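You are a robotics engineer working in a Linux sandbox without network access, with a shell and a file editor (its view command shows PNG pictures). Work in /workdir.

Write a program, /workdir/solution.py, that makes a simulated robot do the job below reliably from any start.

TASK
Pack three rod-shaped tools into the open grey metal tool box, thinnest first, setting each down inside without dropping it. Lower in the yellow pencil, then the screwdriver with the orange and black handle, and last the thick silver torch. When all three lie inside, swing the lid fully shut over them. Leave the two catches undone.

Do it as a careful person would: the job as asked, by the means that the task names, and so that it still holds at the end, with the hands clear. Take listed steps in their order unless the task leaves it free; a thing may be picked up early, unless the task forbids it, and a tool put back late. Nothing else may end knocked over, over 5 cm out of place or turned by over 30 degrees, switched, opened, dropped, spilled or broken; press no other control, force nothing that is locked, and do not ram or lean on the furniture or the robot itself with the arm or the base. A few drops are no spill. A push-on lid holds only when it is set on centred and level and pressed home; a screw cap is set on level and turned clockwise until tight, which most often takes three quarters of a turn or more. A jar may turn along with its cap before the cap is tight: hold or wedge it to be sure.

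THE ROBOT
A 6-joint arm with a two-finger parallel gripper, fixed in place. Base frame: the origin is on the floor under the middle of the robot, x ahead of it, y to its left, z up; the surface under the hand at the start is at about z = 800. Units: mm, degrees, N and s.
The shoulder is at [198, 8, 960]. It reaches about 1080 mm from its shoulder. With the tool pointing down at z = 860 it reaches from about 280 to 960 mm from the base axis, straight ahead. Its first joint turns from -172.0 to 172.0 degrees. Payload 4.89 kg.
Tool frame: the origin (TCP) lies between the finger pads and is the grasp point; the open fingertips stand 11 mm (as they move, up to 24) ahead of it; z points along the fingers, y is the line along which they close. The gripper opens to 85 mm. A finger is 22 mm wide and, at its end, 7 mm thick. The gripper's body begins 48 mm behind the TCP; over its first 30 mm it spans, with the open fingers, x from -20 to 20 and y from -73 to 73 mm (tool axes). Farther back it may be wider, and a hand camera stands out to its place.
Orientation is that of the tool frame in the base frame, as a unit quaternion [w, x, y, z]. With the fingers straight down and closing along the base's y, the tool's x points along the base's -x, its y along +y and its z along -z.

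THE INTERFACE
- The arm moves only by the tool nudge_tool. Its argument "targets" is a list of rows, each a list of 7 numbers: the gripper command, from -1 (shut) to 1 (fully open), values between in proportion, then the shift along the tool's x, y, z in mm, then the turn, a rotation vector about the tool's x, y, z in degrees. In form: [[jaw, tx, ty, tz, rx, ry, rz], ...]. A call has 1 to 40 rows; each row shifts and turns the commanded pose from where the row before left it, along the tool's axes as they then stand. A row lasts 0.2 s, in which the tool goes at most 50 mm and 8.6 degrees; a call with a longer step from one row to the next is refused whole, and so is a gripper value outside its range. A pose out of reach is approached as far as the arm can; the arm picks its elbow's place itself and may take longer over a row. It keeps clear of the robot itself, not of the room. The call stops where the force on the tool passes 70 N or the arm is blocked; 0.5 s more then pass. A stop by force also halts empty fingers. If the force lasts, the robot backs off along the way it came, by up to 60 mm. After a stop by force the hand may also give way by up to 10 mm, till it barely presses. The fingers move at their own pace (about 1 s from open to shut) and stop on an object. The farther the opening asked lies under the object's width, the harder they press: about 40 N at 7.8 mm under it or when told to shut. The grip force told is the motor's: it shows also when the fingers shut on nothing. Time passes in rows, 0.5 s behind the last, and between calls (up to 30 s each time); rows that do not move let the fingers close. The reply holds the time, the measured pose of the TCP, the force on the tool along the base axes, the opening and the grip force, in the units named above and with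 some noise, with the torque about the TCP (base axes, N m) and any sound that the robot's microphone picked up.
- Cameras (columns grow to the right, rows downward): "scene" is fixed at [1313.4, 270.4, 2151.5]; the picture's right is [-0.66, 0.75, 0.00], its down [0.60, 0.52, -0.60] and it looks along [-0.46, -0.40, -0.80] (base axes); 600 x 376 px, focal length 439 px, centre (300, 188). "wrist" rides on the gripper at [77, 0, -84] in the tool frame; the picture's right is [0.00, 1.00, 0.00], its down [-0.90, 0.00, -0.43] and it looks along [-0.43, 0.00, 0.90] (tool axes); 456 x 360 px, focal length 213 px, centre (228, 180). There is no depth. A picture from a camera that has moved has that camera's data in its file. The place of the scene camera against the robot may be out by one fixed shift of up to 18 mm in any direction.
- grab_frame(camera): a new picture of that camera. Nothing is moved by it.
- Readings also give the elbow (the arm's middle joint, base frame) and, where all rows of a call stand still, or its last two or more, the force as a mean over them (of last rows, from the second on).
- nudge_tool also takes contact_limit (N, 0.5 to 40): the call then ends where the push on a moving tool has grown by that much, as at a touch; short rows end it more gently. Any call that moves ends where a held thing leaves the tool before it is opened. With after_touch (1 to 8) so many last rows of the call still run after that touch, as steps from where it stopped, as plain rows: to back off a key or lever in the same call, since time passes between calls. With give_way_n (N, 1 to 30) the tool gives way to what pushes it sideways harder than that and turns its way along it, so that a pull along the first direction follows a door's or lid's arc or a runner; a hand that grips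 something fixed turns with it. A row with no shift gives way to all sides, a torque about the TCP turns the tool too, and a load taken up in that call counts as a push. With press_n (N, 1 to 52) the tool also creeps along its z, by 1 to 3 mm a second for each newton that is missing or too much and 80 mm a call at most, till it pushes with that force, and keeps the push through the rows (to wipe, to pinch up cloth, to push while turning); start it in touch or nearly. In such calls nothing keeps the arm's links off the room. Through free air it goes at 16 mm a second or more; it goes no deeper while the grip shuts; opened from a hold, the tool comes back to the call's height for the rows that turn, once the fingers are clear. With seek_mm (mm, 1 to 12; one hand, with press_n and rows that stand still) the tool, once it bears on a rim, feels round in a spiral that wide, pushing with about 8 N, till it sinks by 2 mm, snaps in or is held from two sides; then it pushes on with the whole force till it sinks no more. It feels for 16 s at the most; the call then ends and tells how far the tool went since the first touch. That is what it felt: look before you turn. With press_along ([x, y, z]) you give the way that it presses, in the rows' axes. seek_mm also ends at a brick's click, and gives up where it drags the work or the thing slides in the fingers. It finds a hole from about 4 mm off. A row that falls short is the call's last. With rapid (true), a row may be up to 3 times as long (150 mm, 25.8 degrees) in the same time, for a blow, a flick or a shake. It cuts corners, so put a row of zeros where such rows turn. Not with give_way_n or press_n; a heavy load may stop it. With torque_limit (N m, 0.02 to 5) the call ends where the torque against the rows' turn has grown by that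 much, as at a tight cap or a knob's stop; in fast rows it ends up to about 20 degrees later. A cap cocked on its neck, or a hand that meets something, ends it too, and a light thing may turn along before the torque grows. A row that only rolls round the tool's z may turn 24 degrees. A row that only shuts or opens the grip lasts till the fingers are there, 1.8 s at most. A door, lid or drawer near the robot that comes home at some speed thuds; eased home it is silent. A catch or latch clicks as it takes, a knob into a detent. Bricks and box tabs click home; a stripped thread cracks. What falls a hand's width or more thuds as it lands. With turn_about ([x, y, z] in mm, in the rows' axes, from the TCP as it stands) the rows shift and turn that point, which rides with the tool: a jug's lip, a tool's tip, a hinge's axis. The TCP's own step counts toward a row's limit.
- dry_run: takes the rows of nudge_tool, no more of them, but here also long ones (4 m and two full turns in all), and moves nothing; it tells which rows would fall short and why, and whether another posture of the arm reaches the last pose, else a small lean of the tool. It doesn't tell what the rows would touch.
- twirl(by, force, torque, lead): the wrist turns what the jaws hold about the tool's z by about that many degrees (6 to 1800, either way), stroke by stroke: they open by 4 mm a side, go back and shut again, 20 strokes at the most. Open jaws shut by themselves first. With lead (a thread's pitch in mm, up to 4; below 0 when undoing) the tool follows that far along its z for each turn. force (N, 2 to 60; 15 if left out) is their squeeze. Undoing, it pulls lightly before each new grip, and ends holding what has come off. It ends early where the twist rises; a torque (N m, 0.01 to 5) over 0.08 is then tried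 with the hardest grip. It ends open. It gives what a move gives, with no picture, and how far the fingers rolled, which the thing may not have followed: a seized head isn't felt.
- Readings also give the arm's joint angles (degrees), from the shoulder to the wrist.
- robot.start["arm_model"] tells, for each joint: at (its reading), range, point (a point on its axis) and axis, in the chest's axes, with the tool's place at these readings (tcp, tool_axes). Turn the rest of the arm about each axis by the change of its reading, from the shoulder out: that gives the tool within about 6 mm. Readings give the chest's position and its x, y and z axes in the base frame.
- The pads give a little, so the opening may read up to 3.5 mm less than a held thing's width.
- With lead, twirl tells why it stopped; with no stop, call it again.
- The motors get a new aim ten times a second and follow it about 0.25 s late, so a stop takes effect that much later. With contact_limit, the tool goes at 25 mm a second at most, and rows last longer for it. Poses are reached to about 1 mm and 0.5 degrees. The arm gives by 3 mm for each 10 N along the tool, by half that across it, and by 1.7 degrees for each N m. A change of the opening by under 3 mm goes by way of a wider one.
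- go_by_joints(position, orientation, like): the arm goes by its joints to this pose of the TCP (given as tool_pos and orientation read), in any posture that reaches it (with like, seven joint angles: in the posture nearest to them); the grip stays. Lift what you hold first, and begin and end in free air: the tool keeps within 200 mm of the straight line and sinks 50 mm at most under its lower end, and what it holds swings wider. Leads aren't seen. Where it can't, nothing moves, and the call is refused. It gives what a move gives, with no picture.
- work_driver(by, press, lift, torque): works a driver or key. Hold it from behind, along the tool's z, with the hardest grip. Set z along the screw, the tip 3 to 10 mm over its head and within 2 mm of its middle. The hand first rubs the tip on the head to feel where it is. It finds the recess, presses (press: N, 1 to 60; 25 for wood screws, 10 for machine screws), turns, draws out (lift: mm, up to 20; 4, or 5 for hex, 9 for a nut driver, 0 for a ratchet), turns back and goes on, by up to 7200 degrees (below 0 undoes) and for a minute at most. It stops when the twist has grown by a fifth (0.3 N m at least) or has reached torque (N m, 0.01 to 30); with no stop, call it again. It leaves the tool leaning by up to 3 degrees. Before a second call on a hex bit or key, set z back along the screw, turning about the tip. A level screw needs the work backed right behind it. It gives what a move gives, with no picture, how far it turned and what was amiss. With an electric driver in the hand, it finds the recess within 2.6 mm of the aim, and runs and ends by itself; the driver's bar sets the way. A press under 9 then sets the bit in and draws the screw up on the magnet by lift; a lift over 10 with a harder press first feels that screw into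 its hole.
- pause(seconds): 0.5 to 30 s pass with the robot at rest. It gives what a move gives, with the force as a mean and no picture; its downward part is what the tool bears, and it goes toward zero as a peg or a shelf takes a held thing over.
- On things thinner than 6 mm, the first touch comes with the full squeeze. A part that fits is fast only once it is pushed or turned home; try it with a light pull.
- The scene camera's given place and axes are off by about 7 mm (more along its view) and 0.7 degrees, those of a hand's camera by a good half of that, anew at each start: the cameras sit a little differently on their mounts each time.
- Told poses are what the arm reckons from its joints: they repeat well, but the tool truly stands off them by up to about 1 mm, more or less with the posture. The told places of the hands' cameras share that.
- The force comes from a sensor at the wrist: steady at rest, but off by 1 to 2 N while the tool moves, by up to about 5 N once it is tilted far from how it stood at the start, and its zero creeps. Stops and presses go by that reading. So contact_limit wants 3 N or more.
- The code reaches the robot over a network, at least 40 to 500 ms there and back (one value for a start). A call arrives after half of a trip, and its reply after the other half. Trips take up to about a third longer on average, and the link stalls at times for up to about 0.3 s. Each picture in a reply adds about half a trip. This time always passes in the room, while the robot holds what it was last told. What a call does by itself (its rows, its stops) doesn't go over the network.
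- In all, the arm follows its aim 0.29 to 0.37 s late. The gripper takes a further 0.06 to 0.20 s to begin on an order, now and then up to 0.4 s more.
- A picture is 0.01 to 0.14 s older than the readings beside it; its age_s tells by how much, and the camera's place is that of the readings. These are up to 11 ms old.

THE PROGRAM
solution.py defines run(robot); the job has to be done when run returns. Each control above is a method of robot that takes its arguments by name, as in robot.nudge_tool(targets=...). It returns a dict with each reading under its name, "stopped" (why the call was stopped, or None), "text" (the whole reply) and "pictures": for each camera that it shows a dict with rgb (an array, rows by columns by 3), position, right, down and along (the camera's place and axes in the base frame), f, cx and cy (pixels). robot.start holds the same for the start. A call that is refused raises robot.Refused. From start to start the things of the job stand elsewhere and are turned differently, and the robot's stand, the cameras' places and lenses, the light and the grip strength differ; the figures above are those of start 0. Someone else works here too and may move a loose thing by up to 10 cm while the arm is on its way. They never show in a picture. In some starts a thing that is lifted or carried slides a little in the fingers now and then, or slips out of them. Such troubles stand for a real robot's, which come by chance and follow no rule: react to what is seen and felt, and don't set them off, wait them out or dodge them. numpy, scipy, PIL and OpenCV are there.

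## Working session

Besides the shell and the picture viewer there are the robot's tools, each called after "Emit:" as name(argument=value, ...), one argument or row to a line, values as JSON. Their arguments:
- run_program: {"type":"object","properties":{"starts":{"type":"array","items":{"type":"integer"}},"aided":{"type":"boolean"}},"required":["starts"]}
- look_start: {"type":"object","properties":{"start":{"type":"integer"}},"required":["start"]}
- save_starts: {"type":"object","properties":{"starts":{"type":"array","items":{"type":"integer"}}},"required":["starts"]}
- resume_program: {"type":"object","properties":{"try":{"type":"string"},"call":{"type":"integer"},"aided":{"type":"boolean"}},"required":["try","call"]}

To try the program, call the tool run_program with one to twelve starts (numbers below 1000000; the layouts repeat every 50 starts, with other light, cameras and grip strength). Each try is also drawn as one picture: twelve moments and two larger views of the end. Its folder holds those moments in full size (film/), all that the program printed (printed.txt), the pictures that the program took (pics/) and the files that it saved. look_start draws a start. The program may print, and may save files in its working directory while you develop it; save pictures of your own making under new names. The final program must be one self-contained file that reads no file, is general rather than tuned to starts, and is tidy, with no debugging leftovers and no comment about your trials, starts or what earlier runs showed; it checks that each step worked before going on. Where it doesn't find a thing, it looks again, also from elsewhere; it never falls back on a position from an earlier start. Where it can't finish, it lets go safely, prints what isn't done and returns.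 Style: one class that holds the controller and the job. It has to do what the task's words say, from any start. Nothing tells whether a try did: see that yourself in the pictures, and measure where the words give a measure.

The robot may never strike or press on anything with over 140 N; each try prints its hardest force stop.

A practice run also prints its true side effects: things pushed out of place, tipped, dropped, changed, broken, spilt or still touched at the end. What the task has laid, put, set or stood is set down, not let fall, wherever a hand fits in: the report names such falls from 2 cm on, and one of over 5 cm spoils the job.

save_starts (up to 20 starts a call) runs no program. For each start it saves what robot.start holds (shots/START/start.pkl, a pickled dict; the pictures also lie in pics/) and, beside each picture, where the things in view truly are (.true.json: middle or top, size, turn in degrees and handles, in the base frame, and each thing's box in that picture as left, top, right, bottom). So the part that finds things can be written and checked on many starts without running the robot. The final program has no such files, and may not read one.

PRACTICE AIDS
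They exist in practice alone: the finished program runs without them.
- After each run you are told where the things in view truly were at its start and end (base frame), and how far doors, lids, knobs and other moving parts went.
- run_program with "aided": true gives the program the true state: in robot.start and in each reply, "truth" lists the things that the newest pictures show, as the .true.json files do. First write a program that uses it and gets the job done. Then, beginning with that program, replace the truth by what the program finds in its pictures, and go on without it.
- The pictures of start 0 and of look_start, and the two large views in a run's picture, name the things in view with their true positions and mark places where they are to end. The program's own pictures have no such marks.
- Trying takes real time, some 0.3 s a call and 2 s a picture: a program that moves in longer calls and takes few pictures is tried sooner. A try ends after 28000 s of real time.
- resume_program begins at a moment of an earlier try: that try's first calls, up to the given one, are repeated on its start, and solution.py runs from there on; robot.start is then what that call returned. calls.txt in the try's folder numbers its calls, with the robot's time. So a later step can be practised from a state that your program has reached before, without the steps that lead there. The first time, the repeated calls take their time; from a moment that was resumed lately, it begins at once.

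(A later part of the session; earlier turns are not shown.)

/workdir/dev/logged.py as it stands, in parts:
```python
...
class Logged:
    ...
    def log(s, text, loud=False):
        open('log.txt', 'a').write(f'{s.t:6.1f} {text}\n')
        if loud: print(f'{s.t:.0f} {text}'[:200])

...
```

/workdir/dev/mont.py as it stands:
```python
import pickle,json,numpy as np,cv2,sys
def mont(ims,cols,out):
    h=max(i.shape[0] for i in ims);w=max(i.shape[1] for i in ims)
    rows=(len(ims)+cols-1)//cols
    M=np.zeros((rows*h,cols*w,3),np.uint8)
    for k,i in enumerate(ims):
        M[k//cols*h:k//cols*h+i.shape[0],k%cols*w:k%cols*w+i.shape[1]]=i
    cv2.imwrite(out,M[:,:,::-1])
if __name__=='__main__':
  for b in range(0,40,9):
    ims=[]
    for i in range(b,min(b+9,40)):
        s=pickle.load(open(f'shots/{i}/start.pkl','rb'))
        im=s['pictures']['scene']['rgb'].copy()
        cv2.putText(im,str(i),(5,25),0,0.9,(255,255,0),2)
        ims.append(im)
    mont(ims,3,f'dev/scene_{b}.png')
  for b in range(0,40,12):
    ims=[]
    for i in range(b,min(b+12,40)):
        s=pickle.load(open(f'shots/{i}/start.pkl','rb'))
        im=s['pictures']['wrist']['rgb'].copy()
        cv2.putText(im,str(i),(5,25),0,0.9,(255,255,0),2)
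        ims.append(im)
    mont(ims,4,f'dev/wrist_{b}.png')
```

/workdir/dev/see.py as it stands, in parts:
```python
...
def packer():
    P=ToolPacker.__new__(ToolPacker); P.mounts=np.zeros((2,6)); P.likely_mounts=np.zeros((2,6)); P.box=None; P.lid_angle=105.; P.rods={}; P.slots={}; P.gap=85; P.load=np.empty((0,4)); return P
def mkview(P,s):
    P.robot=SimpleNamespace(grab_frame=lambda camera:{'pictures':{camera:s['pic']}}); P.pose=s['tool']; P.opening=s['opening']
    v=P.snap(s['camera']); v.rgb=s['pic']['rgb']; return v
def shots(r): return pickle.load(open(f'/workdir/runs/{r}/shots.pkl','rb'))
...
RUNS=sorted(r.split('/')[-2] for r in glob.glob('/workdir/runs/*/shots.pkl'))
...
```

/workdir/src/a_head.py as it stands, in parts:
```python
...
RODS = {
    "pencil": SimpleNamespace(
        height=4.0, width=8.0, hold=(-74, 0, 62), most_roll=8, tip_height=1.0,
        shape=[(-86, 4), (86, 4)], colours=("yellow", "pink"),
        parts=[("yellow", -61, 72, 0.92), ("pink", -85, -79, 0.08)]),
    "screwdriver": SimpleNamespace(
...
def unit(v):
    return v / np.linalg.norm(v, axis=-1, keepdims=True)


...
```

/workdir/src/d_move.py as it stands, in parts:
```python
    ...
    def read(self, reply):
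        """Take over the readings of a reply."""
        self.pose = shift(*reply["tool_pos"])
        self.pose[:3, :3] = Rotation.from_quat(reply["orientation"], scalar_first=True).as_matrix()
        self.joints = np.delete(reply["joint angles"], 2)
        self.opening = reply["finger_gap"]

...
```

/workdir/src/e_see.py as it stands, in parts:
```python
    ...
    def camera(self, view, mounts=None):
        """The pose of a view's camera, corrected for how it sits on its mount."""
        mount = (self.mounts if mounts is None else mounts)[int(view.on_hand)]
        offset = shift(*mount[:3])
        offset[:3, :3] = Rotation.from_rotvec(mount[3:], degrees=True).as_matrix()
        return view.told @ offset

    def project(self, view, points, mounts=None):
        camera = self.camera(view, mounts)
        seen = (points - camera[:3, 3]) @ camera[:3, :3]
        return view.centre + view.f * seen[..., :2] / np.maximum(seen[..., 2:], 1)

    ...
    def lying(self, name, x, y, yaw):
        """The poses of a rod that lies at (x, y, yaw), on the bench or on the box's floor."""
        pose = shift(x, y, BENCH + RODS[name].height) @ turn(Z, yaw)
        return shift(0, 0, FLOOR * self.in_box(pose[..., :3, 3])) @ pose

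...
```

Emit:
run_program(
  starts=[100,101,102,104,107,108,111,113,115,117,123,149],
  aided=true,
)

```text
start 100: the program ran to its end; ended at 283 s after 97 calls; force stops 0; side effects: none; picture: runs/014_start100/film.png
truly, at the start (base frame, mm): pencil middle [441.0, -136.0, 804.0], turned 0.0 degrees; tool box middle [703.0, -437.0, 866.0], turned -47.0 degrees; cross screwdriver middle [312.0, -334.0, 815.0], turned 87.0 degrees; torch middle [822.0, 161.0, 822.0], turned 138.0 degrees; tool box lid middle [812.0, -554.0, 1025.0], turned to 105.0 degrees (shut 0.0, open 105.0)
truly, at the end (base frame, mm): tool box middle [706.0, -441.0, 866.0], turned -46.0 degrees; tool box lid middle [703.0, -437.0, 962.0], turned to -0.0 degrees (shut 0.0, open 105.0); right tool box catch middle [536.0, -423.0, 891.0], turned to 80.0 degrees (shut 0.0, open 80.0); left tool box catch middle [695.0, -270.0, 891.0], turned to 80.0 degrees (shut 0.0, open 80.0); gauge plunger middle [891.0, -509.0, 962.0], slid to -0.0 (shut 0.0, open 40.0)
truly, parts that move: tool box lid turns from 0 (shut) to 105 (open) degrees: 105 at the start, -0 to 105 on the way, -0 at the end; left tool box catch turns from 0 (shut) to 80 (open) degrees: 80 at the start, 80 to 80 on the way, 80 at the end; right tool box catch turns from 0 (shut) to 80 (open) degrees: 80 at the start, 80 to 80 on the way, 80 at the end; meter on key slides from 0 (shut) to 2 (open) mm: -0 at the start, -0 to -0 on the way, -0 at the end; gauge plunger slides from 0 (shut) to 40 (open) mm: -0 at the start, -0 to -0 on the way, -0 at the end
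129 PICK FAILED screwdriver
The three tools lie in the box and its lid is shut.
real 402s

start 101: the program ran to its end; ended at 341 s after 114 calls; force stops 0; side effects: none; picture: runs/014_start101/film.png
truly, at the start (base frame, mm): pencil middle [324.0, 283.0, 804.0], turned -173.0 degrees; tool box middle [689.0, 309.0, 866.0], turned 73.0 degrees; cross screwdriver middle [759.0, -54.0, 815.0], turned -130.0 degrees; torch middle [78.0, 704.0, 822.0], turned -176.0 degrees; tool box lid middle [736.0, 462.0, 1025.0], turned to 105.0 degrees (shut 0.0, open 105.0)
truly, at the end (base frame, mm): tool box middle [689.0, 309.0, 866.0], turned 73.0 degrees; tool box lid middle [687.0, 304.0, 962.0], turned to -0.0 degrees (shut 0.0, open 105.0); left tool box catch middle [545.0, 217.0, 891.0], turned to 80.0 degrees (shut 0.0, open 80.0); right tool box catch middle [755.0, 152.0, 891.0], turned to 80.0 degrees (shut 0.0, open 80.0); gauge plunger middle [792.0, 608.0, 962.0], slid to -0.0 (shut 0.0, open 40.0)
truly, parts that move: tool box lid turns from 0 (shut) to 105 (open) degrees: 105 at the start, -0 to 105 on the way, -0 at the end; left tool box catch turns from 0 (shut) to 80 (open) degrees: 80 at the start, 80 to 80 on the way, 80 at the end; right tool box catch turns from 0 (shut) to 80 (open) degrees: 80 at the start, 80 to 80 on the way, 80 at the end; gauge plunger slides from 0 (shut) to 40 (open) mm: -0 at the start, -0 to -0 on the way, -0 at the end; meter on key slides from 0 (shut) to 2 (open) mm: -0 at the start, -0 to -0 on the way, -0 at the end; count key slides from 0 (shut) to 6 (open) mm: -0 at the start, -0 to -0 on the way, -0 at the end
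The three tools lie in the box and its lid is shut.
real 433s

start 102: the program ran to its end; ended at 301 s after 91 calls; force stops 0; side effects: none; picture: runs/014_start102/film.png
truly, at the start (base frame, mm): pencil middle [419.0, -186.0, 804.0], turned 47.0 degrees; tool box middle [577.0, -412.0, 866.0], turned 101.0 degrees; cross screwdriver middle [367.0, -763.0, 815.0], turned -144.0 degrees; torch middle [536.0, 56.0, 822.0], turned -81.0 degrees; tool box lid middle [545.0, -255.0, 1025.0], turned to 105.0 degrees (shut 0.0, open 105.0)
truly, at the end (base frame, mm): tool box middle [577.0, -412.0, 866.0], turned 101.0 degrees; tool box lid middle [578.0, -417.0, 962.0], turned to -0.0 degrees (shut 0.0, open 105.0); left tool box catch middle [495.0, -561.0, 891.0], turned to 80.0 degrees (shut 0.0, open 80.0); right tool box catch middle [710.0, -518.0, 891.0], turned to 80.0 degrees (shut 0.0, open 80.0)
truly, parts that move: tool box lid turns from 0 (shut) to 105 (open) degrees: 105 at the start, -0 to 105 on the way, -0 at the end; left tool box catch turns from 0 (shut) to 80 (open) degrees: 80 at the start, 80 to 80 on the way, 80 at the end; right tool box catch turns from 0 (shut) to 80 (open) degrees: 80 at the start, 80 to 80 on the way, 80 at the end; meter on key slides from 0 (shut) to 2 (open) mm: -0 at the start, -0 to -0 on the way, -0 at the end; gauge plunger slides from 0 (shut) to 40 (open) mm: -0 at the start, -0 to -0 on the way, -0 at the end
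The three tools lie in the box and its lid is shut.
real 427s

start 104: the program ran to its end; ended at 314 s after 98 calls; force stops 0; side effects: none; picture: runs/014_start104/film.png
truly, at the start (base frame, mm): pencil middle [627.0, -23.0, 804.0], turned -120.0 degrees; tool box middle [725.0, -259.0, 866.0], turned -94.0 degrees; cross screwdriver middle [587.0, -798.0, 815.0], turned 116.0 degrees; torch middle [680.0, 353.0, 822.0], turned -123.0 degrees; tool box lid middle [715.0, -418.0, 1025.0], turned to 105.0 degrees (shut 0.0, open 105.0)
truly, at the end (base frame, mm): tool box middle [725.0, -259.0, 866.0], turned -94.0 degrees; tool box lid middle [725.0, -254.0, 962.0], turned to -0.0 degrees (shut 0.0, open 105.0); right tool box catch middle [623.0, -121.0, 891.0], turned to 80.0 degrees (shut 0.0, open 80.0); left tool box catch middle [843.0, -135.0, 891.0], turned to 80.0 degrees (shut 0.0, open 80.0)
truly, parts that move: tool box lid turns from 0 (shut) to 105 (open) degrees: 105 at the start, -0 to 105 on the way, -0 at the end; right tool box catch turns from 0 (shut) to 80 (open) degrees: 80 at the start, 80 to 80 on the way, 80 at the end; left tool box catch turns from 0 (shut) to 80 (open) degrees: 80 at the start, 80 to 80 on the way, 80 at the end; gauge plunger slides from 0 (shut) to 40 (open) mm: -0 at the start, -0 to -0 on the way, -0 at the end; meter on key slides from 0 (shut) to 2 (open) mm: -0 at the start, -0 to -0 on the way, -0 at the end
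205 PICK FAILED torch
The three tools lie in the box and its lid is shut.
real 421s

start 107: the program ran to its end; ended at 308 s after 99 calls; force stops 0; side effects: none; picture: runs/014_start107/film.png
truly, at the start (base frame, mm): pencil middle [756.0, 97.0, 804.0], turned 102.0 degrees; tool box middle [671.0, -256.0, 866.0], turned -106.0 degrees; cross screwdriver middle [562.0, -571.0, 815.0], turned 115.0 degrees; torch middle [662.0, 500.0, 822.0], turned -14.0 degrees; tool box lid middle [627.0, -409.0, 1025.0], turned to 105.0 degrees (shut 0.0, open 105.0)
truly, at the end (base frame, mm): tool box middle [671.0, -256.0, 866.0], turned -106.0 degrees; tool box lid middle [672.0, -251.0, 962.0], turned to -0.0 degrees (shut 0.0, open 105.0); left tool box catch middle [813.0, -160.0, 891.0], turned to 80.0 degrees (shut 0.0, open 80.0); right tool box catch middle [601.0, -100.0, 891.0], turned to 80.0 degrees (shut 0.0, open 80.0)
truly, parts that move: tool box lid turns from 0 (shut) to 105 (open) degrees: 105 at the start, -0 to 105 on the way, -0 at the end; left tool box catch turns from 0 (shut) to 80 (open) degrees: 80 at the start, 80 to 80 on the way, 80 at the end; right tool box catch turns from 0 (shut) to 80 (open) degrees: 80 at the start, 80 to 80 on the way, 80 at the end; gauge plunger slides from 0 (shut) to 40 (open) mm: -0 at the start, -0 to -0 on the way, -0 at the end; meter on key slides from 0 (shut) to 2 (open) mm: -0 at the start, -0 to -0 on the way, -0 at the end
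132 PICK FAILED screwdriver
The three tools lie in the box and its lid is shut.
real 440s

start 108: the program ran to its end; ended at 318 s after 101 calls; force stops 0; side effects: crumb was pushed out of place; torch was dropped, not set down; pencil was let fall 3 cm into its place; torch was let fall 9 cm into its place; picture: runs/014_start108/film.png
truly, at the start (base frame, mm): pencil middle [588.0, -242.0, 804.0], turned 109.0 degrees; tool box middle [424.0, -595.0, 866.0], turned 138.0 degrees; cross screwdriver middle [103.0, -799.0, 815.0], turned -155.0 degrees; torch middle [732.0, -138.0, 822.0], turned 126.0 degrees; tool box lid middle [305.0, -489.0, 1025.0], turned to 105.0 degrees (shut 0.0, open 105.0)
truly, at the end (base frame, mm): tool box middle [424.0, -596.0, 866.0], turned 138.0 degrees; torch middle [630.0, -450.0, 817.0], turned 108.0 degrees; tool box lid middle [428.0, -599.0, 962.0], turned to -0.0 degrees (shut 0.0, open 105.0); right tool box catch middle [594.0, -601.0, 891.0], turned to 80.0 degrees (shut 0.0, open 80.0); left tool box catch middle [448.0, -765.0, 891.0], turned to 80.0 degrees (shut 0.0, open 80.0)
truly, parts that move: tool box lid turns from 0 (shut) to 105 (open) degrees: 105 at the start, -0 to 105 on the way, -0 at the end; left tool box catch turns from 0 (shut) to 80 (open) degrees: 80 at the start, 80 to 80 on the way, 80 at the end; right tool box catch turns from 0 (shut) to 80 (open) degrees: 80 at the start, 80 to 80 on the way, 80 at the end; gauge plunger slides from 0 (shut) to 40 (open) mm: -0 at the start, -0 to -0 on the way, -0 at the end; meter on key slides from 0 (shut) to 2 (open) mm: -0 at the start, -0 to -0 on the way, -0 at the end
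205 PICK FAILED torch
239 inhand torch err [-89.  40. -71.] yaw 56
242   #77 nudge_tool rows15 lim10 -> [ 526.9 -471.1  977.6] F[ 0.5 -0.1  0.6] gap0.0 stopped in row 6: the held thing left the tool; the commande 
244 LAY FAILED torch
The three tools lie in the box and its lid is shut.
real 429s

start 111: the program ran to its end; ended at 310 s after 93 calls; force stops 0; side effects: none; picture: runs/014_start111/film.png
truly, at the start (base frame, mm): pencil middle [369.0, 499.0, 804.0], turned -25.0 degrees; tool box middle [614.0, 203.0, 866.0], turned -170.0 degrees; cross screwdriver middle [295.0, -123.0, 815.0], turned 63.0 degrees; torch middle [412.0, 874.0, 822.0], turned -70.0 degrees; tool box lid middle [456.0, 175.0, 1025.0], turned to 105.0 degrees (shut 0.0, open 105.0)
truly, at the end (base frame, mm): tool box middle [614.0, 203.0, 866.0], turned -170.0 degrees; tool box lid middle [618.0, 204.0, 962.0], turned to -0.0 degrees (shut 0.0, open 105.0); left tool box catch middle [762.0, 118.0, 891.0], turned to 80.0 degrees (shut 0.0, open 80.0); right tool box catch middle [723.0, 334.0, 891.0], turned to 80.0 degrees (shut 0.0, open 80.0)
truly, parts that move: tool box lid turns from 0 (shut) to 105 (open) degrees: 105 at the start, -0 to 105 on the way, -0 at the end; left tool box catch turns from 0 (shut) to 80 (open) degrees: 80 at the start, 80 to 80 on the way, 80 at the end; right tool box catch turns from 0 (shut) to 80 (open) degrees: 80 at the start, 80 to 80 on the way, 80 at the end; gauge plunger slides from 0 (shut) to 40 (open) mm: -0 at the start, -0 to -0 on the way, -0 at the end; meter on key slides from 0 (shut) to 2 (open) mm: -0 at the start, -0 to -0 on the way, -0 at the end
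290   #84 nudge_tool rows13 lim25 -> [ 616.8  235.1 1009.6] F[ 0.7  6.9 -1.3] gap10.1  ['heard: thud']
The three tools lie in the box and its lid is shut.
real 411s

start 113: the program ran to its end; ended at 280 s after 89 calls; force stops 0; side effects: none; picture: runs/014_start113/film.png
truly, at the start (base frame, mm): pencil middle [443.0, 444.0, 804.0], turned -68.0 degrees; tool box middle [811.0, 395.0, 866.0], turned -44.0 degrees; cross screwdriver middle [1019.0, -186.0, 815.0], turned -35.0 degrees; torch middle [264.0, 473.0, 822.0], turned -47.0 degrees; tool box lid middle [926.0, 284.0, 1025.0], turned to 105.0 degrees (shut 0.0, open 105.0)
truly, at the end (base frame, mm): tool box middle [811.0, 395.0, 866.0], turned -44.0 degrees; tool box lid middle [808.0, 399.0, 962.0], turned to -0.0 degrees (shut 0.0, open 105.0); right tool box catch middle [641.0, 408.0, 891.0], turned to 80.0 degrees (shut 0.0, open 80.0); left tool box catch middle [794.0, 565.0, 891.0], turned to 80.0 degrees (shut 0.0, open 80.0)
truly, parts that move: tool box lid turns from 0 (shut) to 105 (open) degrees: 105 at the start, -0 to 105 on the way, -0 at the end; right tool box catch turns from 0 (shut) to 80 (open) degrees: 80 at the start, 80 to 80 on the way, 80 at the end; left tool box catch turns from 0 (shut) to 80 (open) degrees: 80 at the start, 80 to 80 on the way, 80 at the end; gauge plunger slides from 0 (shut) to 40 (open) mm: -0 at the start, -0 to -0 on the way, -0 at the end; meter on key slides from 0 (shut) to 2 (open) mm: -0 at the start, -0 to -0 on the way, -0 at the end
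The three tools lie in the box and its lid is shut.
real 388s

start 115: the program ran to its end; ended at 333 s after 89 calls; force stops 0; side effects: none; picture: runs/014_start115/film.png
truly, at the start (base frame, mm): pencil middle [692.0, 8.0, 804.0], turned -171.0 degrees; tool box middle [692.0, -255.0, 866.0], turned 98.0 degrees; cross screwdriver middle [557.0, -622.0, 815.0], turned -119.0 degrees; torch middle [641.0, 162.0, 822.0], turned 64.0 degrees; tool box lid middle [669.0, -96.0, 1025.0], turned to 105.0 degrees (shut 0.0, open 105.0)
truly, at the end (base frame, mm): tool box middle [692.0, -255.0, 866.0], turned 98.0 degrees; tool box lid middle [693.0, -260.0, 962.0], turned to -0.0 degrees (shut 0.0, open 105.0); left tool box catch middle [601.0, -399.0, 891.0], turned to 80.0 degrees (shut 0.0, open 80.0); right tool box catch middle [819.0, -368.0, 891.0], turned to 80.0 degrees (shut 0.0, open 80.0)
truly, parts that move: tool box lid turns from 0 (shut) to 105 (open) degrees: 105 at the start, -0 to 105 on the way, -0 at the end; right tool box catch turns from 0 (shut) to 80 (open) degrees: 80 at the start, 80 to 80 on the way, 80 at the end; left tool box catch turns from 0 (shut) to 80 (open) degrees: 80 at the start, 80 to 80 on the way, 80 at the end; meter on key slides from 0 (shut) to 2 (open) mm: -0 at the start, -0 to -0 on the way, -0 at the end
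The three tools lie in the box and its lid is shut.
real 410s

start 117: the program ran to its end; ended at 292 s after 91 calls; force stops 0; side effects: none; picture: runs/014_start117/film.png
truly, at the start (base frame, mm): pencil middle [391.0, 452.0, 804.0], turned 147.0 degrees; tool box middle [783.0, 344.0, 866.0], turned 38.0 degrees; cross screwdriver middle [1045.0, -28.0, 815.0], turned -101.0 degrees; torch middle [348.0, 650.0, 822.0], turned -176.0 degrees; tool box lid middle [910.0, 441.0, 1025.0], turned to 105.0 degrees (shut 0.0, open 105.0)
truly, at the end (base frame, mm): tool box middle [783.0, 344.0, 866.0], turned 38.0 degrees; tool box lid middle [779.0, 341.0, 962.0], turned to -0.0 degrees (shut 0.0, open 105.0); left tool box catch middle [613.0, 351.0, 891.0], turned to 80.0 degrees (shut 0.0, open 80.0); right tool box catch middle [747.0, 177.0, 891.0], turned to 80.0 degrees (shut 0.0, open 80.0)
truly, parts that move: tool box lid turns from 0 (shut) to 105 (open) degrees: 105 at the start, -0 to 105 on the way, -0 at the end; left tool box catch turns from 0 (shut) to 80 (open) degrees: 80 at the start, 80 to 80 on the way, 80 at the end; right tool box catch turns from 0 (shut) to 80 (open) degrees: 80 at the start, 80 to 80 on the way, 80 at the end; meter on key slides from 0 (shut) to 2 (open) mm: -0 at the start, -0 to -0 on the way, -0 at the end; gauge plunger slides from 0 (shut) to 40 (open) mm: -0 at the start, -0 to -0 on the way, -0 at the end
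The three tools lie in the box and its lid is shut.
real 389s

start 123: the program ran to its end; ended at 354 s after 110 calls; force stops 0; side effects: none; picture: runs/014_start123/film.png
truly, at the start (base frame, mm): pencil middle [650.0, -175.0, 804.0], turned 177.0 degrees; tool box middle [664.0, -382.0, 866.0], turned 77.0 degrees; cross screwdriver middle [564.0, -849.0, 815.0], turned 125.0 degrees; torch middle [696.0, -7.0, 822.0], turned 67.0 degrees; tool box lid middle [700.0, -226.0, 1025.0], turned to 105.0 degrees (shut 0.0, open 105.0)
truly, at the end (base frame, mm): tool box middle [664.0, -382.0, 866.0], turned 77.0 degrees; tool box lid middle [663.0, -387.0, 962.0], turned to -0.0 degrees (shut 0.0, open 105.0); left tool box catch middle [527.0, -484.0, 891.0], turned to 80.0 degrees (shut 0.0, open 80.0); right tool box catch middle [742.0, -534.0, 891.0], turned to 80.0 degrees (shut 0.0, open 80.0)
truly, parts that move: tool box lid turns from 0 (shut) to 105 (open) degrees: 105 at the start, -0 to 105 on the way, -0 at the end; left tool box catch turns from 0 (shut) to 80 (open) degrees: 80 at the start, 80 to 80 on the way, 80 at the end; right tool box catch turns from 0 (shut) to 80 (open) degrees: 80 at the start, 80 to 80 on the way, 80 at the end; meter on key slides from 0 (shut) to 2 (open) mm: -0 at the start, -0 to -0 on the way, -0 at the end; gauge plunger slides from 0 (shut) to 40 (open) mm: -0 at the start, -0 to -0 on the way, -0 at the end
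94   #27 nudge_tool rows38 limNone -> [ 494.4 -127.1  896. ] F[-0.8  0.6  1.3] gap0.0 stopped in row 3: the held thing left the tool; the commande 
94 LAY FAILED pencil
155 inhand pencil err [-9. -1.  1.] yaw 1
The three tools lie in the box and its lid is shut.
real 486s

start 149: the program ran to its end; ended at 283 s after 92 calls; force stops 0; side effects: none; picture: runs/014_start149/film.png
truly, at the start (base frame, mm): pencil middle [430.0, -228.0, 804.0], turned -140.0 degrees; tool box middle [486.0, -499.0, 866.0], turned 133.0 degrees; cross screwdriver middle [110.0, -614.0, 815.0], turned -127.0 degrees; torch middle [757.0, 8.0, 822.0], turned -71.0 degrees; tool box lid middle [377.0, -382.0, 1025.0], turned to 105.0 degrees (shut 0.0, open 105.0)
truly, at the end (base frame, mm): tool box middle [485.0, -499.0, 866.0], turned 133.0 degrees; tool box lid middle [489.0, -503.0, 962.0], turned to -0.0 degrees (shut 0.0, open 105.0); left tool box catch middle [494.0, -670.0, 891.0], turned to 80.0 degrees (shut 0.0, open 80.0); right tool box catch middle [655.0, -519.0, 891.0], turned to 80.0 degrees (shut 0.0, open 80.0); gauge plunger middle [750.0, -650.0, 962.0], slid to -0.0 (shut 0.0, open 40.0)
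truly, parts that move: tool box lid turns from 0 (shut) to 105 (open) degrees: 105 at the start, -0 to 105 on the way, -0 at the end; left tool box catch turns from 0 (shut) to 80 (open) degrees: 80 at the start, 80 to 80 on the way, 80 at the end; right tool box catch turns from 0 (shut) to 80 (open) degrees: 80 at the start, 80 to 80 on the way, 80 at the end; gauge plunger slides from 0 (shut) to 40 (open) mm: -0 at the start, -0 to -0 on the way, -0 at the end; meter on key slides from 0 (shut) to 2 (open) mm: -0 at the start, -0 to -0 on the way, -0 at the end
206 inhand torch err [11.  3. -3.] yaw -0
The three tools lie in the box and its lid is shut.
real 396s
```

```bash
cd /workdir; grep -v genexpr runs/014_start108/log.txt | grep -v 'nudge_tool rows1 ' | sed 's/nudge_tool //; s/the force on the tool changed.*/force/' | cut -c1-150 | sed -n '6,75p'
```

```text
  33.3 seek_box [ 424.8 -595.6] lid 105.0 support 0.61 err [-1.  -0.1] -0.0 true lid 105.0
  55.5   #13 rows12 limNone -> [ 612.2 -302.1  979.3] F[0.2 0.1 0.1] gap85.2  
  55.5 find pencil shot7 locate m0.75 [ 589. -241.] err 2 z804
  55.5 pick pencil [48. -1. 19.  1.] [  1. 166.  83.  -2.  -0.] c125
  68.0   #16 rows27 limNone -> [ 555.3 -149.8  950.7] F[-0.2  0.4 -0.5] gap31.6  
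  68.0 find pencil shot8 still_there m0.81 [ 589. -241.] off 1 err 1 z804
  74.7   #18 rows11 lim10 -> [ 571.1 -188.1  828. ] F[-0.4  0.4 -0.5] gap31.6  
  74.7 find pencil shot9 still_there m0.74 [ 588. -241.] off 1 err 1 z804
  77.2   #20 rows5 lim4 -> [ 571.3 -188.4  826. ] F[-0.4  0.5 -0.3] gap31.6 stopped in row 5: force
  81.5   #23 rows5 limNone -> [ 566.8 -177.6  857.6] F[-0.1 -0.5 -1.4] gap6.8  
  83.2   #24 rows5 limNone -> [ 555.  -150.   950.7] F[-0.4  0.1 -1.1] gap6.8  
  83.2 place [   4. -103.  276.   26.  -20.] [ 525.6 -486.2  875.3] settle29 c257
  88.5   #25 rows18 limNone -> [ 491.7 -452.1 1032.2] F[-0.3 -0.7  0.9] gap6.8  
  88.5 inhand pencil err [-1. -1. -0.] yaw 1
  96.1   #27 rows15 lim5 -> [ 525.4 -486.3  871.4] F[-0.3 -0.6  1.4] gap6.8  
 101.4   #30 rows12 limNone -> [ 493.  -453.4 1031.8] F[-0.4  0.   1.2] gap22.0  
 110.2   #31 rows40 limNone -> [ 357.5 -514.4 1263.7] F[ 0.1  1.1 -0.4] gap22.0  
 111.5   #32 rows3 limNone -> [ 346.4 -513.3 1283. ] F[ 0.1  0.5 -0.2] gap22.0  
 119.6   #35 rows26 limNone -> [ 381.8 -563.4 1288.8] F[-0.5  1.   0.5] gap85.2  
 119.6 check_box [ 424.8 -595.5] lid 105 support 0.61 err [-0.9 -0.1] -0.0 true lid 105.0
 119.6 find pencil shot11 pack m0.69 [ 490. -513.] off 57 err 2 z807
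 123.6   #37 rows11 limNone -> [ 166.3 -789.   989.9] F[-0.5  0.4  0.4] gap85.2  
 123.6 find screwdriver shot13 locate m0.87 [ 103. -800.] err 1 z815
 123.6 pick screwdriver [-88. -22.   6.   1.] [-37. -83. 122. -19.  11.] c170
 134.2   #40 rows24 limNone -> [ 178.1 -734.1  959.3] F[0.1 0.8 1.4] gap55.2  
 134.2 find screwdriver shot14 still_there m0.33 [ 103. -800.] off 0 err 2 z815
 141.1   #42 rows11 lim10 -> [ 184.7 -771.3  833.6] F[0.4 0.6 1.6] gap55.2  
 141.1 find screwdriver shot15 still_there m0.42 [ 111. -798.] off 9 err 9 z815
 145.1   #45 rows5 limNone -> [ 182.2 -761.8  864.9] F[ 0.  -0.1  0.1] gap25.2  
 146.8   #46 rows5 limNone -> [ 177.8 -734.2  959.9] F[ 0.2  0.1 -0.1] gap25.2  
 146.8 place [-39. -83. 122. -18.  11.] [ 529.7 -482.   874.2] settle19 c145
 152.1   #47 rows18 limNone -> [ 529.9 -481.4 1034.4] F[-0.1 -0.7  0.8] gap25.2  
 152.1 inhand screwdriver err [1. 0. 3.] yaw 0
 159.6   #49 rows15 lim10 -> [ 529.2 -481.5  871.1] F[ 0.  -0.2  1.3] gap25.2  
 164.7   #52 rows11 limNone -> [ 529.7 -483.4 1037.1] F[-0.3 -0.4  0.8] gap45.2  
 169.6   #53 rows20 limNone -> [ 346.4 -514.6 1281.3] F[ 0.6  0.4 -0.9] gap45.2  
 177.2   #56 rows26 limNone -> [ 381.4 -562.9 1288.7] F[-0.4  0.5  0.6] gap85.2  
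 177.2 check_box [ 424.8 -595.6] lid 105 support 0.62 err [-1.  -0.1] -0.0 true lid 105.0
 177.2 find screwdriver shot17 pack m0.73 [ 507. -558.] off 35 err 5 z819
 182.9   #58 rows15 limNone -> [ 755.1 -194.2  991.8] F[0.1 0.7 0.6] gap85.2  
 182.9 find torch shot19 locate m0.85 [ 734. -138.] err 3 z822
 182.9 pick torch [-67.  29. -17.   1.] [  41. -104.   68.  -23.   13.] c175
 195.1   #61 rows28 limNone -> [ 750.7 -181.6  961.7] F[-1.8 -1.4  1.2] gap51.2  
 195.1 find torch shot20 still_there m0.43 [ 733. -139.] off 2 err 2 z822
 201.8   #63 rows11 lim10 -> [ 786.7 -190.1  837. ] F[-1.4 -1.7  1.4] gap51.2  
 201.8 find torch shot21 still_there m0.36 [ 768. -263.] off 199 err 201 z822
 204.7   #65 rows7 limNone -> [ 749.7 -182.2  962. ] F[-1.4 -2.   0.6] gap51.2  
 204.7 PICK FAILED torch
 208.9   #66 rows17 limNone -> [ 795.8 -127.8  993.5] F[-0.5 -0.1  0.2] gap51.2  
 210.2 find torch shot22 locate m0.85 [ 734. -139.] err 2 z822
 210.2 pick torch [-66.  28. -15.   1.] [ 23. -98.  85. -27.  13.] c178
 219.5   #70 rows17 limNone -> [ 747.9 -182.   961.9] F[-0.6 -1.2  0.6] gap51.2  
 225.4   #71 rows11 lim10 -> [ 782.7 -191.9  836.4] F[-0.9 -1.5  0.9] gap51.2  
 228.6   #73 rows5 limNone -> [ 774.4 -189.6  867.8] F[-1.3 -1.2 -1.1] gap28.8  
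 230.3   #74 rows5 limNone -> [ 748.  -181.7  961.6] F[-1.4 -1.3 -1.4] gap26.8  
 230.3 place [ 28. -98.  80. -27.  13.] [ 527.8 -470.6  873.7] settle18 c146
 239.0   #75 rows37 limNone -> [ 526.7 -470.5 1032.8] F[ 1.   1.  -1.7] gap25.6  
 239.0 inhand torch err [-89.  40. -71.] yaw 56
 242.3   #77 rows15 lim10 -> [ 526.9 -471.1  977.6] F[ 0.5 -0.1  0.6] gap0.0 stopped in row 6: the held thing left the tool; the commande 
 243.8   #78 rows4 limNone -> [ 527.7 -470.4 1033.5] F[-0.6 -0.1  1.1] gap0.0  
 243.8 LAY FAILED torch
 247.6   #79 rows15 limNone -> [ 346.8 -514.  1281.8] F[ 0.3  1.  -0.5] gap0.0  
 255.8   #82 rows26 limNone -> [ 381.3 -563.3 1288.8] F[-0.4  0.4  0.1] gap85.2  
 255.8 check_box [ 424.6 -595.7] lid 105 support 0.61 err [-1.   0.1] -0.0 true lid 105.0
 255.8 find torch shot24 pack m0.53 [ 481. -485.] off 100 err 218 z817
 255.8 find torch shot25 pack m0.55 [ 467. -499.] off 105 err 234 z817
 260.1   #84 rows9 limNone -> [ 548.6 -529.4  996.2] F[0.3 0.8 0.9] gap85.2  
 260.1 find torch shot26 locate m0.62 [ 496. -465.] err 222 z817
 260.1 swing bar [30. 40. 75.  0.  0.]
 272.2   #86 rows40 limNone -> [ 250.4 -361.9 1066.7] F[-0.1  0.9 -0.7] gap85.2  
```

View /workdir/runs/014_start108/film.png

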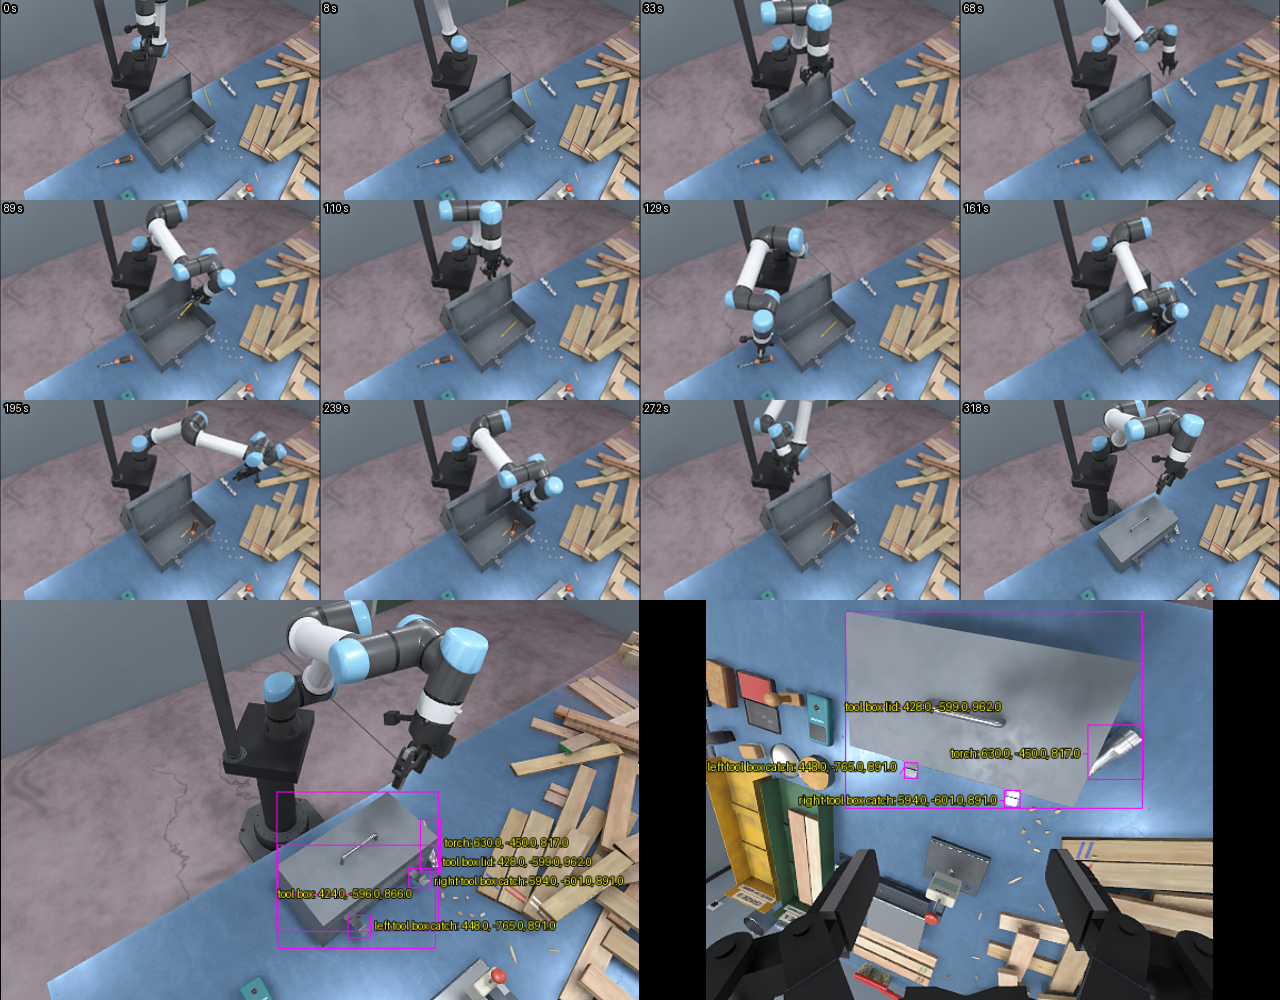

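```bash
cd /workdir; cat > dev/lg.sh <<'E'
#!/bin/bash
# lg.sh run t0 t1
grep -v genexpr /workdir/runs/$1/log.txt | awk -v a=$2 -v b=$3 '$1>=a && $1<=b' | sed 's/nudge_tool //; s/the force on the tool changed.*/force/; s/limNone //; s/  */ /g' | cut -c1-130
E
chmod +x dev/lg.sh; dev/lg.sh 014_start123 50 156 | grep -v 'rows1 '; echo; dev/lg.sh 014_start111 250 300; echo; dev/lg.sh 014_start100 235 283
```

```text
 57.7 #13 rows40 -> [ 640.9 -93.1 1009.2] F[ 0.5 0.9 -1.1] gap85.1 
 58.8 find pencil shot7 locate m0.86 [ 648. -175.] err 2 z804
 58.8 pick pencil [62. 8. 45. 1.] [ 39. -50. 113. -1. -0.] c72
 74.4 #17 rows40 -> [ 623.3 -74.4 1066.9] F[ 0.1 -0.4 0.3] gap31.7 
 78.5 #18 rows16 -> [ 489.1 -149.8 875.4] F[ 0.3 -0.6 0. ] gap31.7 
 78.5 find pencil shot8 still_there m0.90 [ 647. -175.] off 1 err 3 z804
 83.8 #20 rows8 lim10 -> [ 563.3 -168. 827.7] F[ 0.1 -0.9 0.3] gap31.7 
 83.8 find pencil shot9 still_there m0.91 [ 648. -175.] off 0 err 2 z804
 86.2 #22 rows5 lim4 -> [ 563. -168.4 826.7] F[ 1.5 -1.3 1.1] gap31.7 stopped in row 5: force
 90.3 #25 rows3 -> [ 544.8 -163.7 839.2] F[ 0.7 -0.8 -0.7] gap4.8 
 91.9 #26 rows4 -> [ 488.5 -149.7 875.2] F[-0.3 -0.7 -0.4] gap4.8 
 91.9 place [ 42. -49. 115. -0. -0.] [ 637.1 -369.3 830.8] settle0 c14
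 94.4 #27 rows38 -> [ 494.4 -127.1 896. ] F[-0.8 0.6 1.3] gap0.0 stopped in row 3: the held thing left the tool; the commande 
 94.4 LAY FAILED pencil
 103.5 #28 rows40 -> [ 685. -218.2 1286.2] F[-0.9 0. -1.5] gap0.0 
 104.7 #29 rows2 -> [ 695.8 -229.7 1269.7] F[-0.6 0. -0.9] gap0.0 
 113.3 #32 rows26 -> [ 609.5 -346.7 1280.7] F[ 0.5 -0.3 -0.5] gap85.1 
 113.3 check_box [ 663.1 -381.7] lid 105 support 0.67 err [0.1 1. ] 0.1 true lid 105.0
 113.3 find pencil shot10 pack m0.20 [ 494. -127.] off 0 err 271 z804
 113.3 find pencil shot11 pack m0.20 [ 494. -127.] off 0 err 271 z804
 121.0 #34 rows24 -> [547.3 -69.2 971.8] F[-0.7 0.9 -0.6] gap85.1 
 121.0 find pencil shot12 locate m0.74 [ 595. -158.] err 9 z804
 121.0 pick pencil [ 62. 0. -30. 0.] [ 38. -92. 112. 0. -0.] c28
 130.9 #37 rows12 -> [ 455. -146.4 940.9] F[-0.5 -0.3 -0.1] gap31.7 
 130.9 find pencil shot13 still_there m0.82 [ 595. -158.] off 1 err 8 z804
 137.8 #39 rows11 lim10 -> [ 518.5 -151.9 827.1] F[-0.1 -1.6 0. ] gap31.7 
 137.8 find pencil shot14 still_there m0.59 [ 594. -158.] off 1 err 9 z804
 140.3 #41 rows4 lim4 -> [ 519.4 -151.8 825.7] F[-0.8 0. 2.7] gap31.7 
 144.8 #44 rows5 -> [ 503. -150.7 855. ] F[ 0.7 -1. -0.4] gap5.9 
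 146.6 #45 rows5 -> [ 455.1 -146. 941. ] F[ 0.4 -1.3 -0.7] gap5.5 
 146.6 place [ 37. -93. 112. 0. 0.] [ 687.3 -377.8 830.7] settle0 c8
 154.7 #46 rows26 -> [ 591. -392.4 996.5] F[ 0.8 -0.1 0.5] gap5.5 
 154.7 inhand pencil err [-9. -1. 1.] yaw 1

 250.2 #76 rows27 -> [ 501.7 140.4 1277.2] F[ 0.9 -0.1 -0.4] gap85.0 
 250.2 check_box [613. 204.] lid 105 support 0.70 err [ 0.8 -1.2] 0.0 true lid 105.0
 250.2 find torch shot23 pack m0.60 [637. 98.] off 8 err 10 z825
 250.2 swing bar [30. 40. 50. 30. 0.]
 265.6 #78 rows40 -> [ 407.3 262.7 1181.9] F[-0.3 2. -1.4] gap85.0 
 268.7 #79 rows11 -> [ 361. 217.2 1046.9] F[ 0.1 0.2 -1.5] gap85.0 
 270.7 #80 rows1 -> [ 361. 217. 1047.1] F[ 0.1 0.7 -1.6] gap29.0 
 273.9 #81 rows6 lim8 -> [ 406.3 197.2 1019. ] F[-0.5 1.6 -1.9] gap29.0 
 276.2 #82 rows1 -> [ 405.8 197.4 1018.2] F[-0.3 1.5 -1.6] gap10.1 
 286.6 #83 rows40 lim25 -> [ 606.8 233.3 1022.4] F[ 4.3 5.2 -4.7] gap10.1 
 290.3 #84 rows13 lim25 -> [ 616.8 235.1 1009.6] F[ 0.7 6.9 -1.3] gap10.1 ['heard: thud']
 291.5 #85 rows1 lim25 -> [ 616.9 235.1 1009.5] F[0. 4.3 0.9] gap10.1 
 292.7 #86 rows1 lim25 -> [ 616.9 235.1 1009.4] F[-3. 4.7 4.2] gap10.1 
 295.1 #87 rows1 -> [ 616.9 235.1 1009.5] F[ 0.6 -0.2 0.3] gap28.7 
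 297.1 #88 rows5 -> [ 643.4 266.8 1043.1] F[ 1.1 -0.2 0.5] gap28.7 

 239.8 #84 rows26 -> [ 687.9 -431.3 1280.9] F[0.3 0.2 0.1] gap85.1 
 239.8 check_box [ 702.9 -436.9] lid 105 support 0.74 err [-0.1 0. ] 0.0 true lid 105.0
 239.8 find torch shot25 pack m0.48 [ 781. -370.] off 5 err 5 z825
 239.8 swing fork [ 55. -45. 45. 0. 1.]
 247.7 #86 rows14 -> [ 766.5 -585. 1155. ] F[0.4 0.2 0.8] gap85.1 
 248.8 #87 rows1 -> [ 766.6 -585.2 1154.6] F[0. 0.1 0.4] gap76.0 
 251.6 #88 rows6 lim8 -> [ 783.7 -605.2 1107.3] F[0.4 0.5 0.3] gap76.0 
 266.0 #89 rows40 lim25 -> [ 605.8 -412.1 987. ] F[-0.6 1.6 -2.6] gap76.3 
 269.3 #90 rows13 lim25 -> [ 603.6 -411.8 956.7] F[0.4 1. 0.6] gap76.0 
 270.6 #91 rows3 lim8 -> [ 603.9 -410.7 952.1] F[0.2 0.6 0.9] gap76.0 
 272.3 #92 rows5 -> [ 577.7 -381.8 990.8] F[0. 0.5 0. ] gap76.0 
 276.5 #93 rows17 -> [ 658.9 -354.2 1259.8] F[0.4 0.2 0.4] gap76.0 
 277.6 #94 rows1 -> [ 659.1 -354.6 1259.3] F[ 0.1 -0.4 0.2] gap84.8 
 282.6 #96 rows20 -> [ 643.8 -399. 1261.6] F[0.1 0. 0. ] gap84.8 
 282.6 check_box [ 704.9 -439.1] lid 0 support 0.60 err [-2.1 0.6] -0.1 true lid -0.0
```

```bash
cd /workdir; for r in runs/014_* ; do echo $r; grep -E 'pick |inhand' $r/log.txt | awk '{ $1=""; printf "%s", $0; if ($2=="inhand") print ""}' | sed 's/pick //g; s/inhand [a-z]* //; s/\. / /g; s/  */ /g' | grep -v pencil | cut -c1-170; done
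```

```text
runs/014_start100
 screwdriver [-48 -0 -0 0.] [-16 -68 235 -0 0.] c2 screwdriver [-48 -0 0 0.] [-21 -66 238 -0 0.] c2 err [ 1 -1 0.] yaw -2
 torch [-20 0 0 0.] [ -2 107 40 0 -0.] c1 err [2 0 2.] yaw -1
runs/014_start101
 screwdriver [-47 -0 0 1.] [23 85 64 -0 0.] c2 err [ 1 1 -1.] yaw 1
 torch [-20 0 -0 0.] [ 5 -107 136 -0 0.] c1 err [7 1 2.] yaw 1
runs/014_start102
 screwdriver [-48 1 3 1.] [-10 82 115 -11 -0.] c13 err [ 0 0 -1.] yaw -0
 torch [-21 0 6 0.] [ 7 -96 309 6 0.] c5 err [1 1 3.] yaw -1
runs/014_start104
 screwdriver [-48 -0 -26 0.] [ -1 95 129 -0 0.] c9 err [-4 -0 1.] yaw 0
 torch [-20 0 -0 0.] [ -15 -100 124 -0 0.] c3 torch [-20 0 -0 0.] [-14 -99 124 -0 -0.] c3 err [-1 1 3.] yaw -0
runs/014_start107
 screwdriver [-48 0 -10 0.] [-15 62 117 -12 0.] c12 screwdriver [-47 0 15 0.] [ 32 -28 296 11 0.] c14 err [-0 -1 -0.] yaw -1
 torch [-20 0 -0 0.] [ -2 -102 131 0 -0.] c1 err [ 2 -0 2.] yaw -1
runs/014_start108
 screwdriver [-88 -22 6 1.] [-37 -83 122 -19 11.] c170 err [1 0 3.] yaw 0
 torch [-67 29 -17 1.] [ 41 -104 68 -23 13.] c175 torch [-66 28 -15 1.] [ 23 -98 85 -27 13.] c178 err [-89 40 -71.] yaw 56
runs/014_start111
 screwdriver [-31 11 15 0.] [ 28 -90 57 -18 0.] c27 err [ 1 0 -0.] yaw -1
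 torch [-21 3 25 1.] [ -6 108 131 4 0.] c19 err [ 4 -0 3.] yaw -0
runs/014_start113
 screwdriver [-50 5 -6 1.] [ 2 80 107 -16 0.] c12 err [2 1 0.] yaw -0
 torch [-20 0 -0 0.] [ -2 -105 319 -0 0.] c1 err [1 0 3.] yaw -1
runs/014_start115
 screwdriver [-48 0 0 1.] [-28 75 117 -3 -0.] c3 err [0 2 1.] yaw 1
 torch [-19 -0 0 0.] [ 0 -98 310 0 0.] c1 err [-1 1 2.] yaw -0
runs/014_start117
 screwdriver [-48 24 0 0.] [ 23 -86 300 0 0.] c15 err [ 1 0 -2.] yaw 0
 torch [-21 -0 -0 0.] [ -7 107 315 -0 0.] c1 err [5 1 4.] yaw 0
runs/014_start123
 screwdriver [-31 0 -29 0.] [ -9 -69 90 0 0.] c21 err [-4 0 -1.] yaw 2
 torch [-19 -0 15 1.] [ 3 112 221 -0 0.] c5 err [3 1 3.] yaw 0
runs/014_start149
 screwdriver [-66 22 5 1.] [-33 -93 125 -19 9.] c101 err [1 3 0.] yaw 1
 torch [-68 15 26 1.] [ -9 106 136 21 9.] c84 err [11 3 -3.] yaw -0
```

```bash
cd /workdir/dev; cat > data.py <<'E'
from see import *
def load(r):
    """views of a run with the calibrated state"""
    S=shots(r); out=[]; last=S[-1]; good=next((s for s in S if s['doing']),last)
    for k,s in enumerate(S):
        P=packer(); st=s if s['doing'] or k>12 else good
        P.box=st['box']; P.mounts=st['mounts']; P.lid_angle=st['lid']; out.append((k,s,P))
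    return out
def truepose(P,name,t):
    return P.lying(name,*t['centre'][:2],t['yaw'])
NEW=[r for r in RUNS if r>='013']
E
cat > rect.py <<'E'
from data import *
ims=[]
for r in NEW:
    for k,s,P in load(r):
        if s['doing']=='torch' and 'locate' in s['tag'] and 'torch' in s['truth']:
            v=mkview(P,s); T=truepose(P,'torch',s['truth']['torch']); eye=P.camera(v)[:3,3]
            al=np.arange(-110,110,0.5); ac=np.arange(-35,35,0.5)
            axis=T[:3,3]+al[:,None]*T[:3,0]; side=unit(np.cross(T[:3,0],axis-eye))
            pts=axis[None]+ac[:,None,None]*side[None]
            im=cv2.remap(v.rgb,np.float32(P.project(v,pts)),None,cv2.INTER_LINEAR)
            for sg in (1,-1):
                xs,rs=np.array(RODS['torch'].shape,float).T
                cv2.polylines(im,[np.int32(np.c_[(xs+110)*2,(sg*rs+35)*2])],False,(255,0,0),1)
            ims.append(im); break
mont(ims,4,'/workdir/dev/v.png')
E
python3 rect.py
```

```text
Traceback (most recent call last):
  File "/workdir/dev/rect.py", line 15, in <module>
    mont(ims,4,'/workdir/dev/v.png')
    ~~~~^^^^^^^^^^^^^^^^^^^^^^^^^^^^
  File "/workdir/dev/mont.py", line 3, in mont
    h=max(i.shape[0] for i in ims);w=max(i.shape[1] for i in ims)
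ValueError: max() iterable argument is empty
```

View /workdir/dev/v.png

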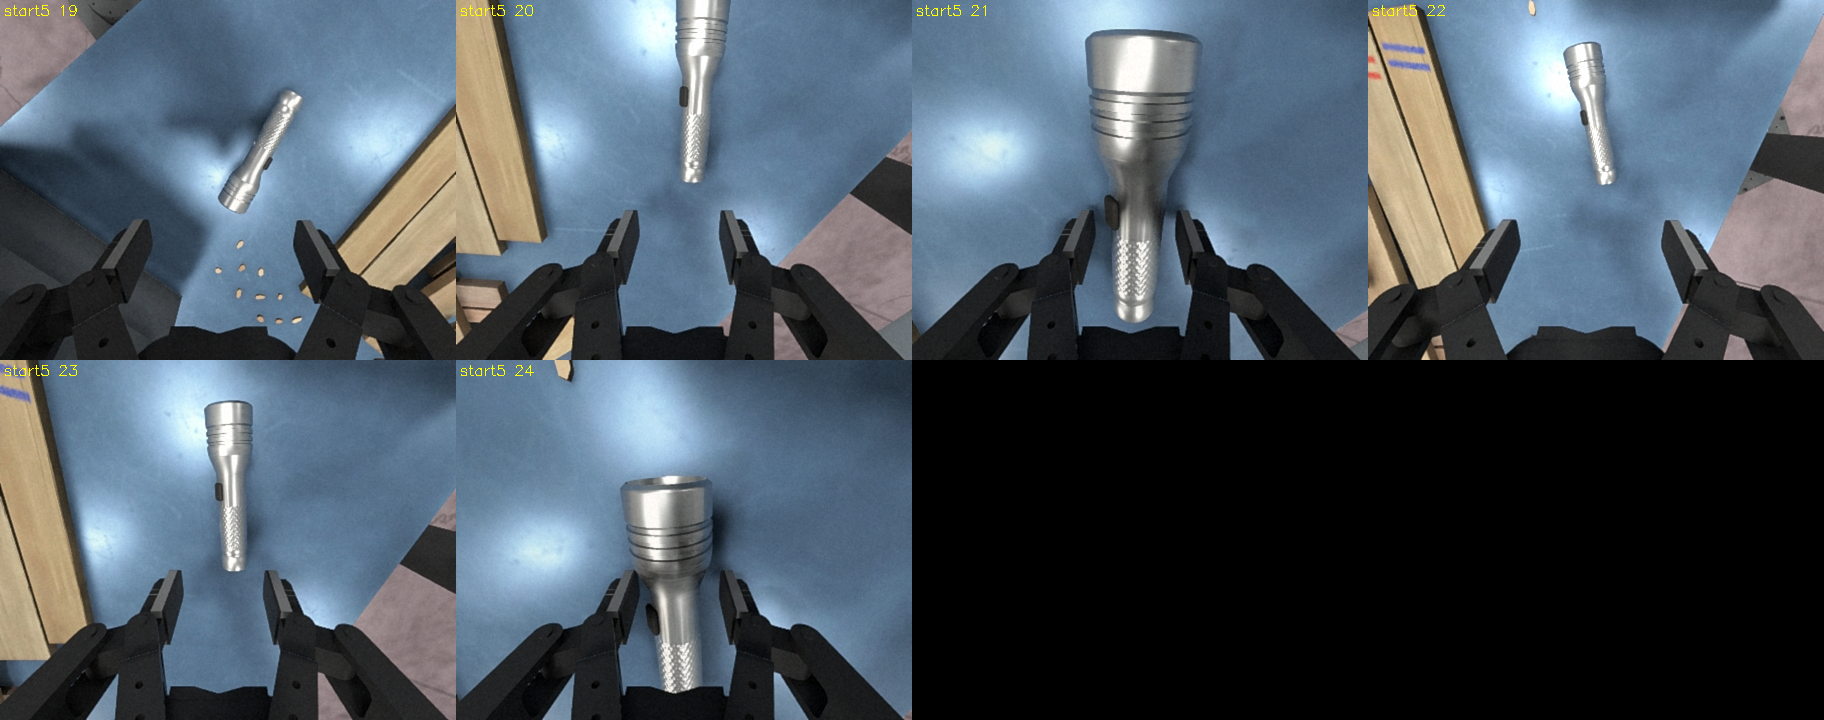

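```bash
cd /workdir/dev; cat >> data.py <<'E'
import re
def finds(r):
    return [(m[1],int(m[2]),m[3]) for m in re.finditer(r'find (\w+) shot(\d+) (\S+)',open(f'/workdir/runs/{r}/log.txt').read())]
E
sed -i "s/if s\['doing'\]=='torch' and 'locate' in s\['tag'\] and/if ('torch',k,'locate') in finds(r) and/" rect.py; python3 rect.py && echo ok
```

```text
ok
```

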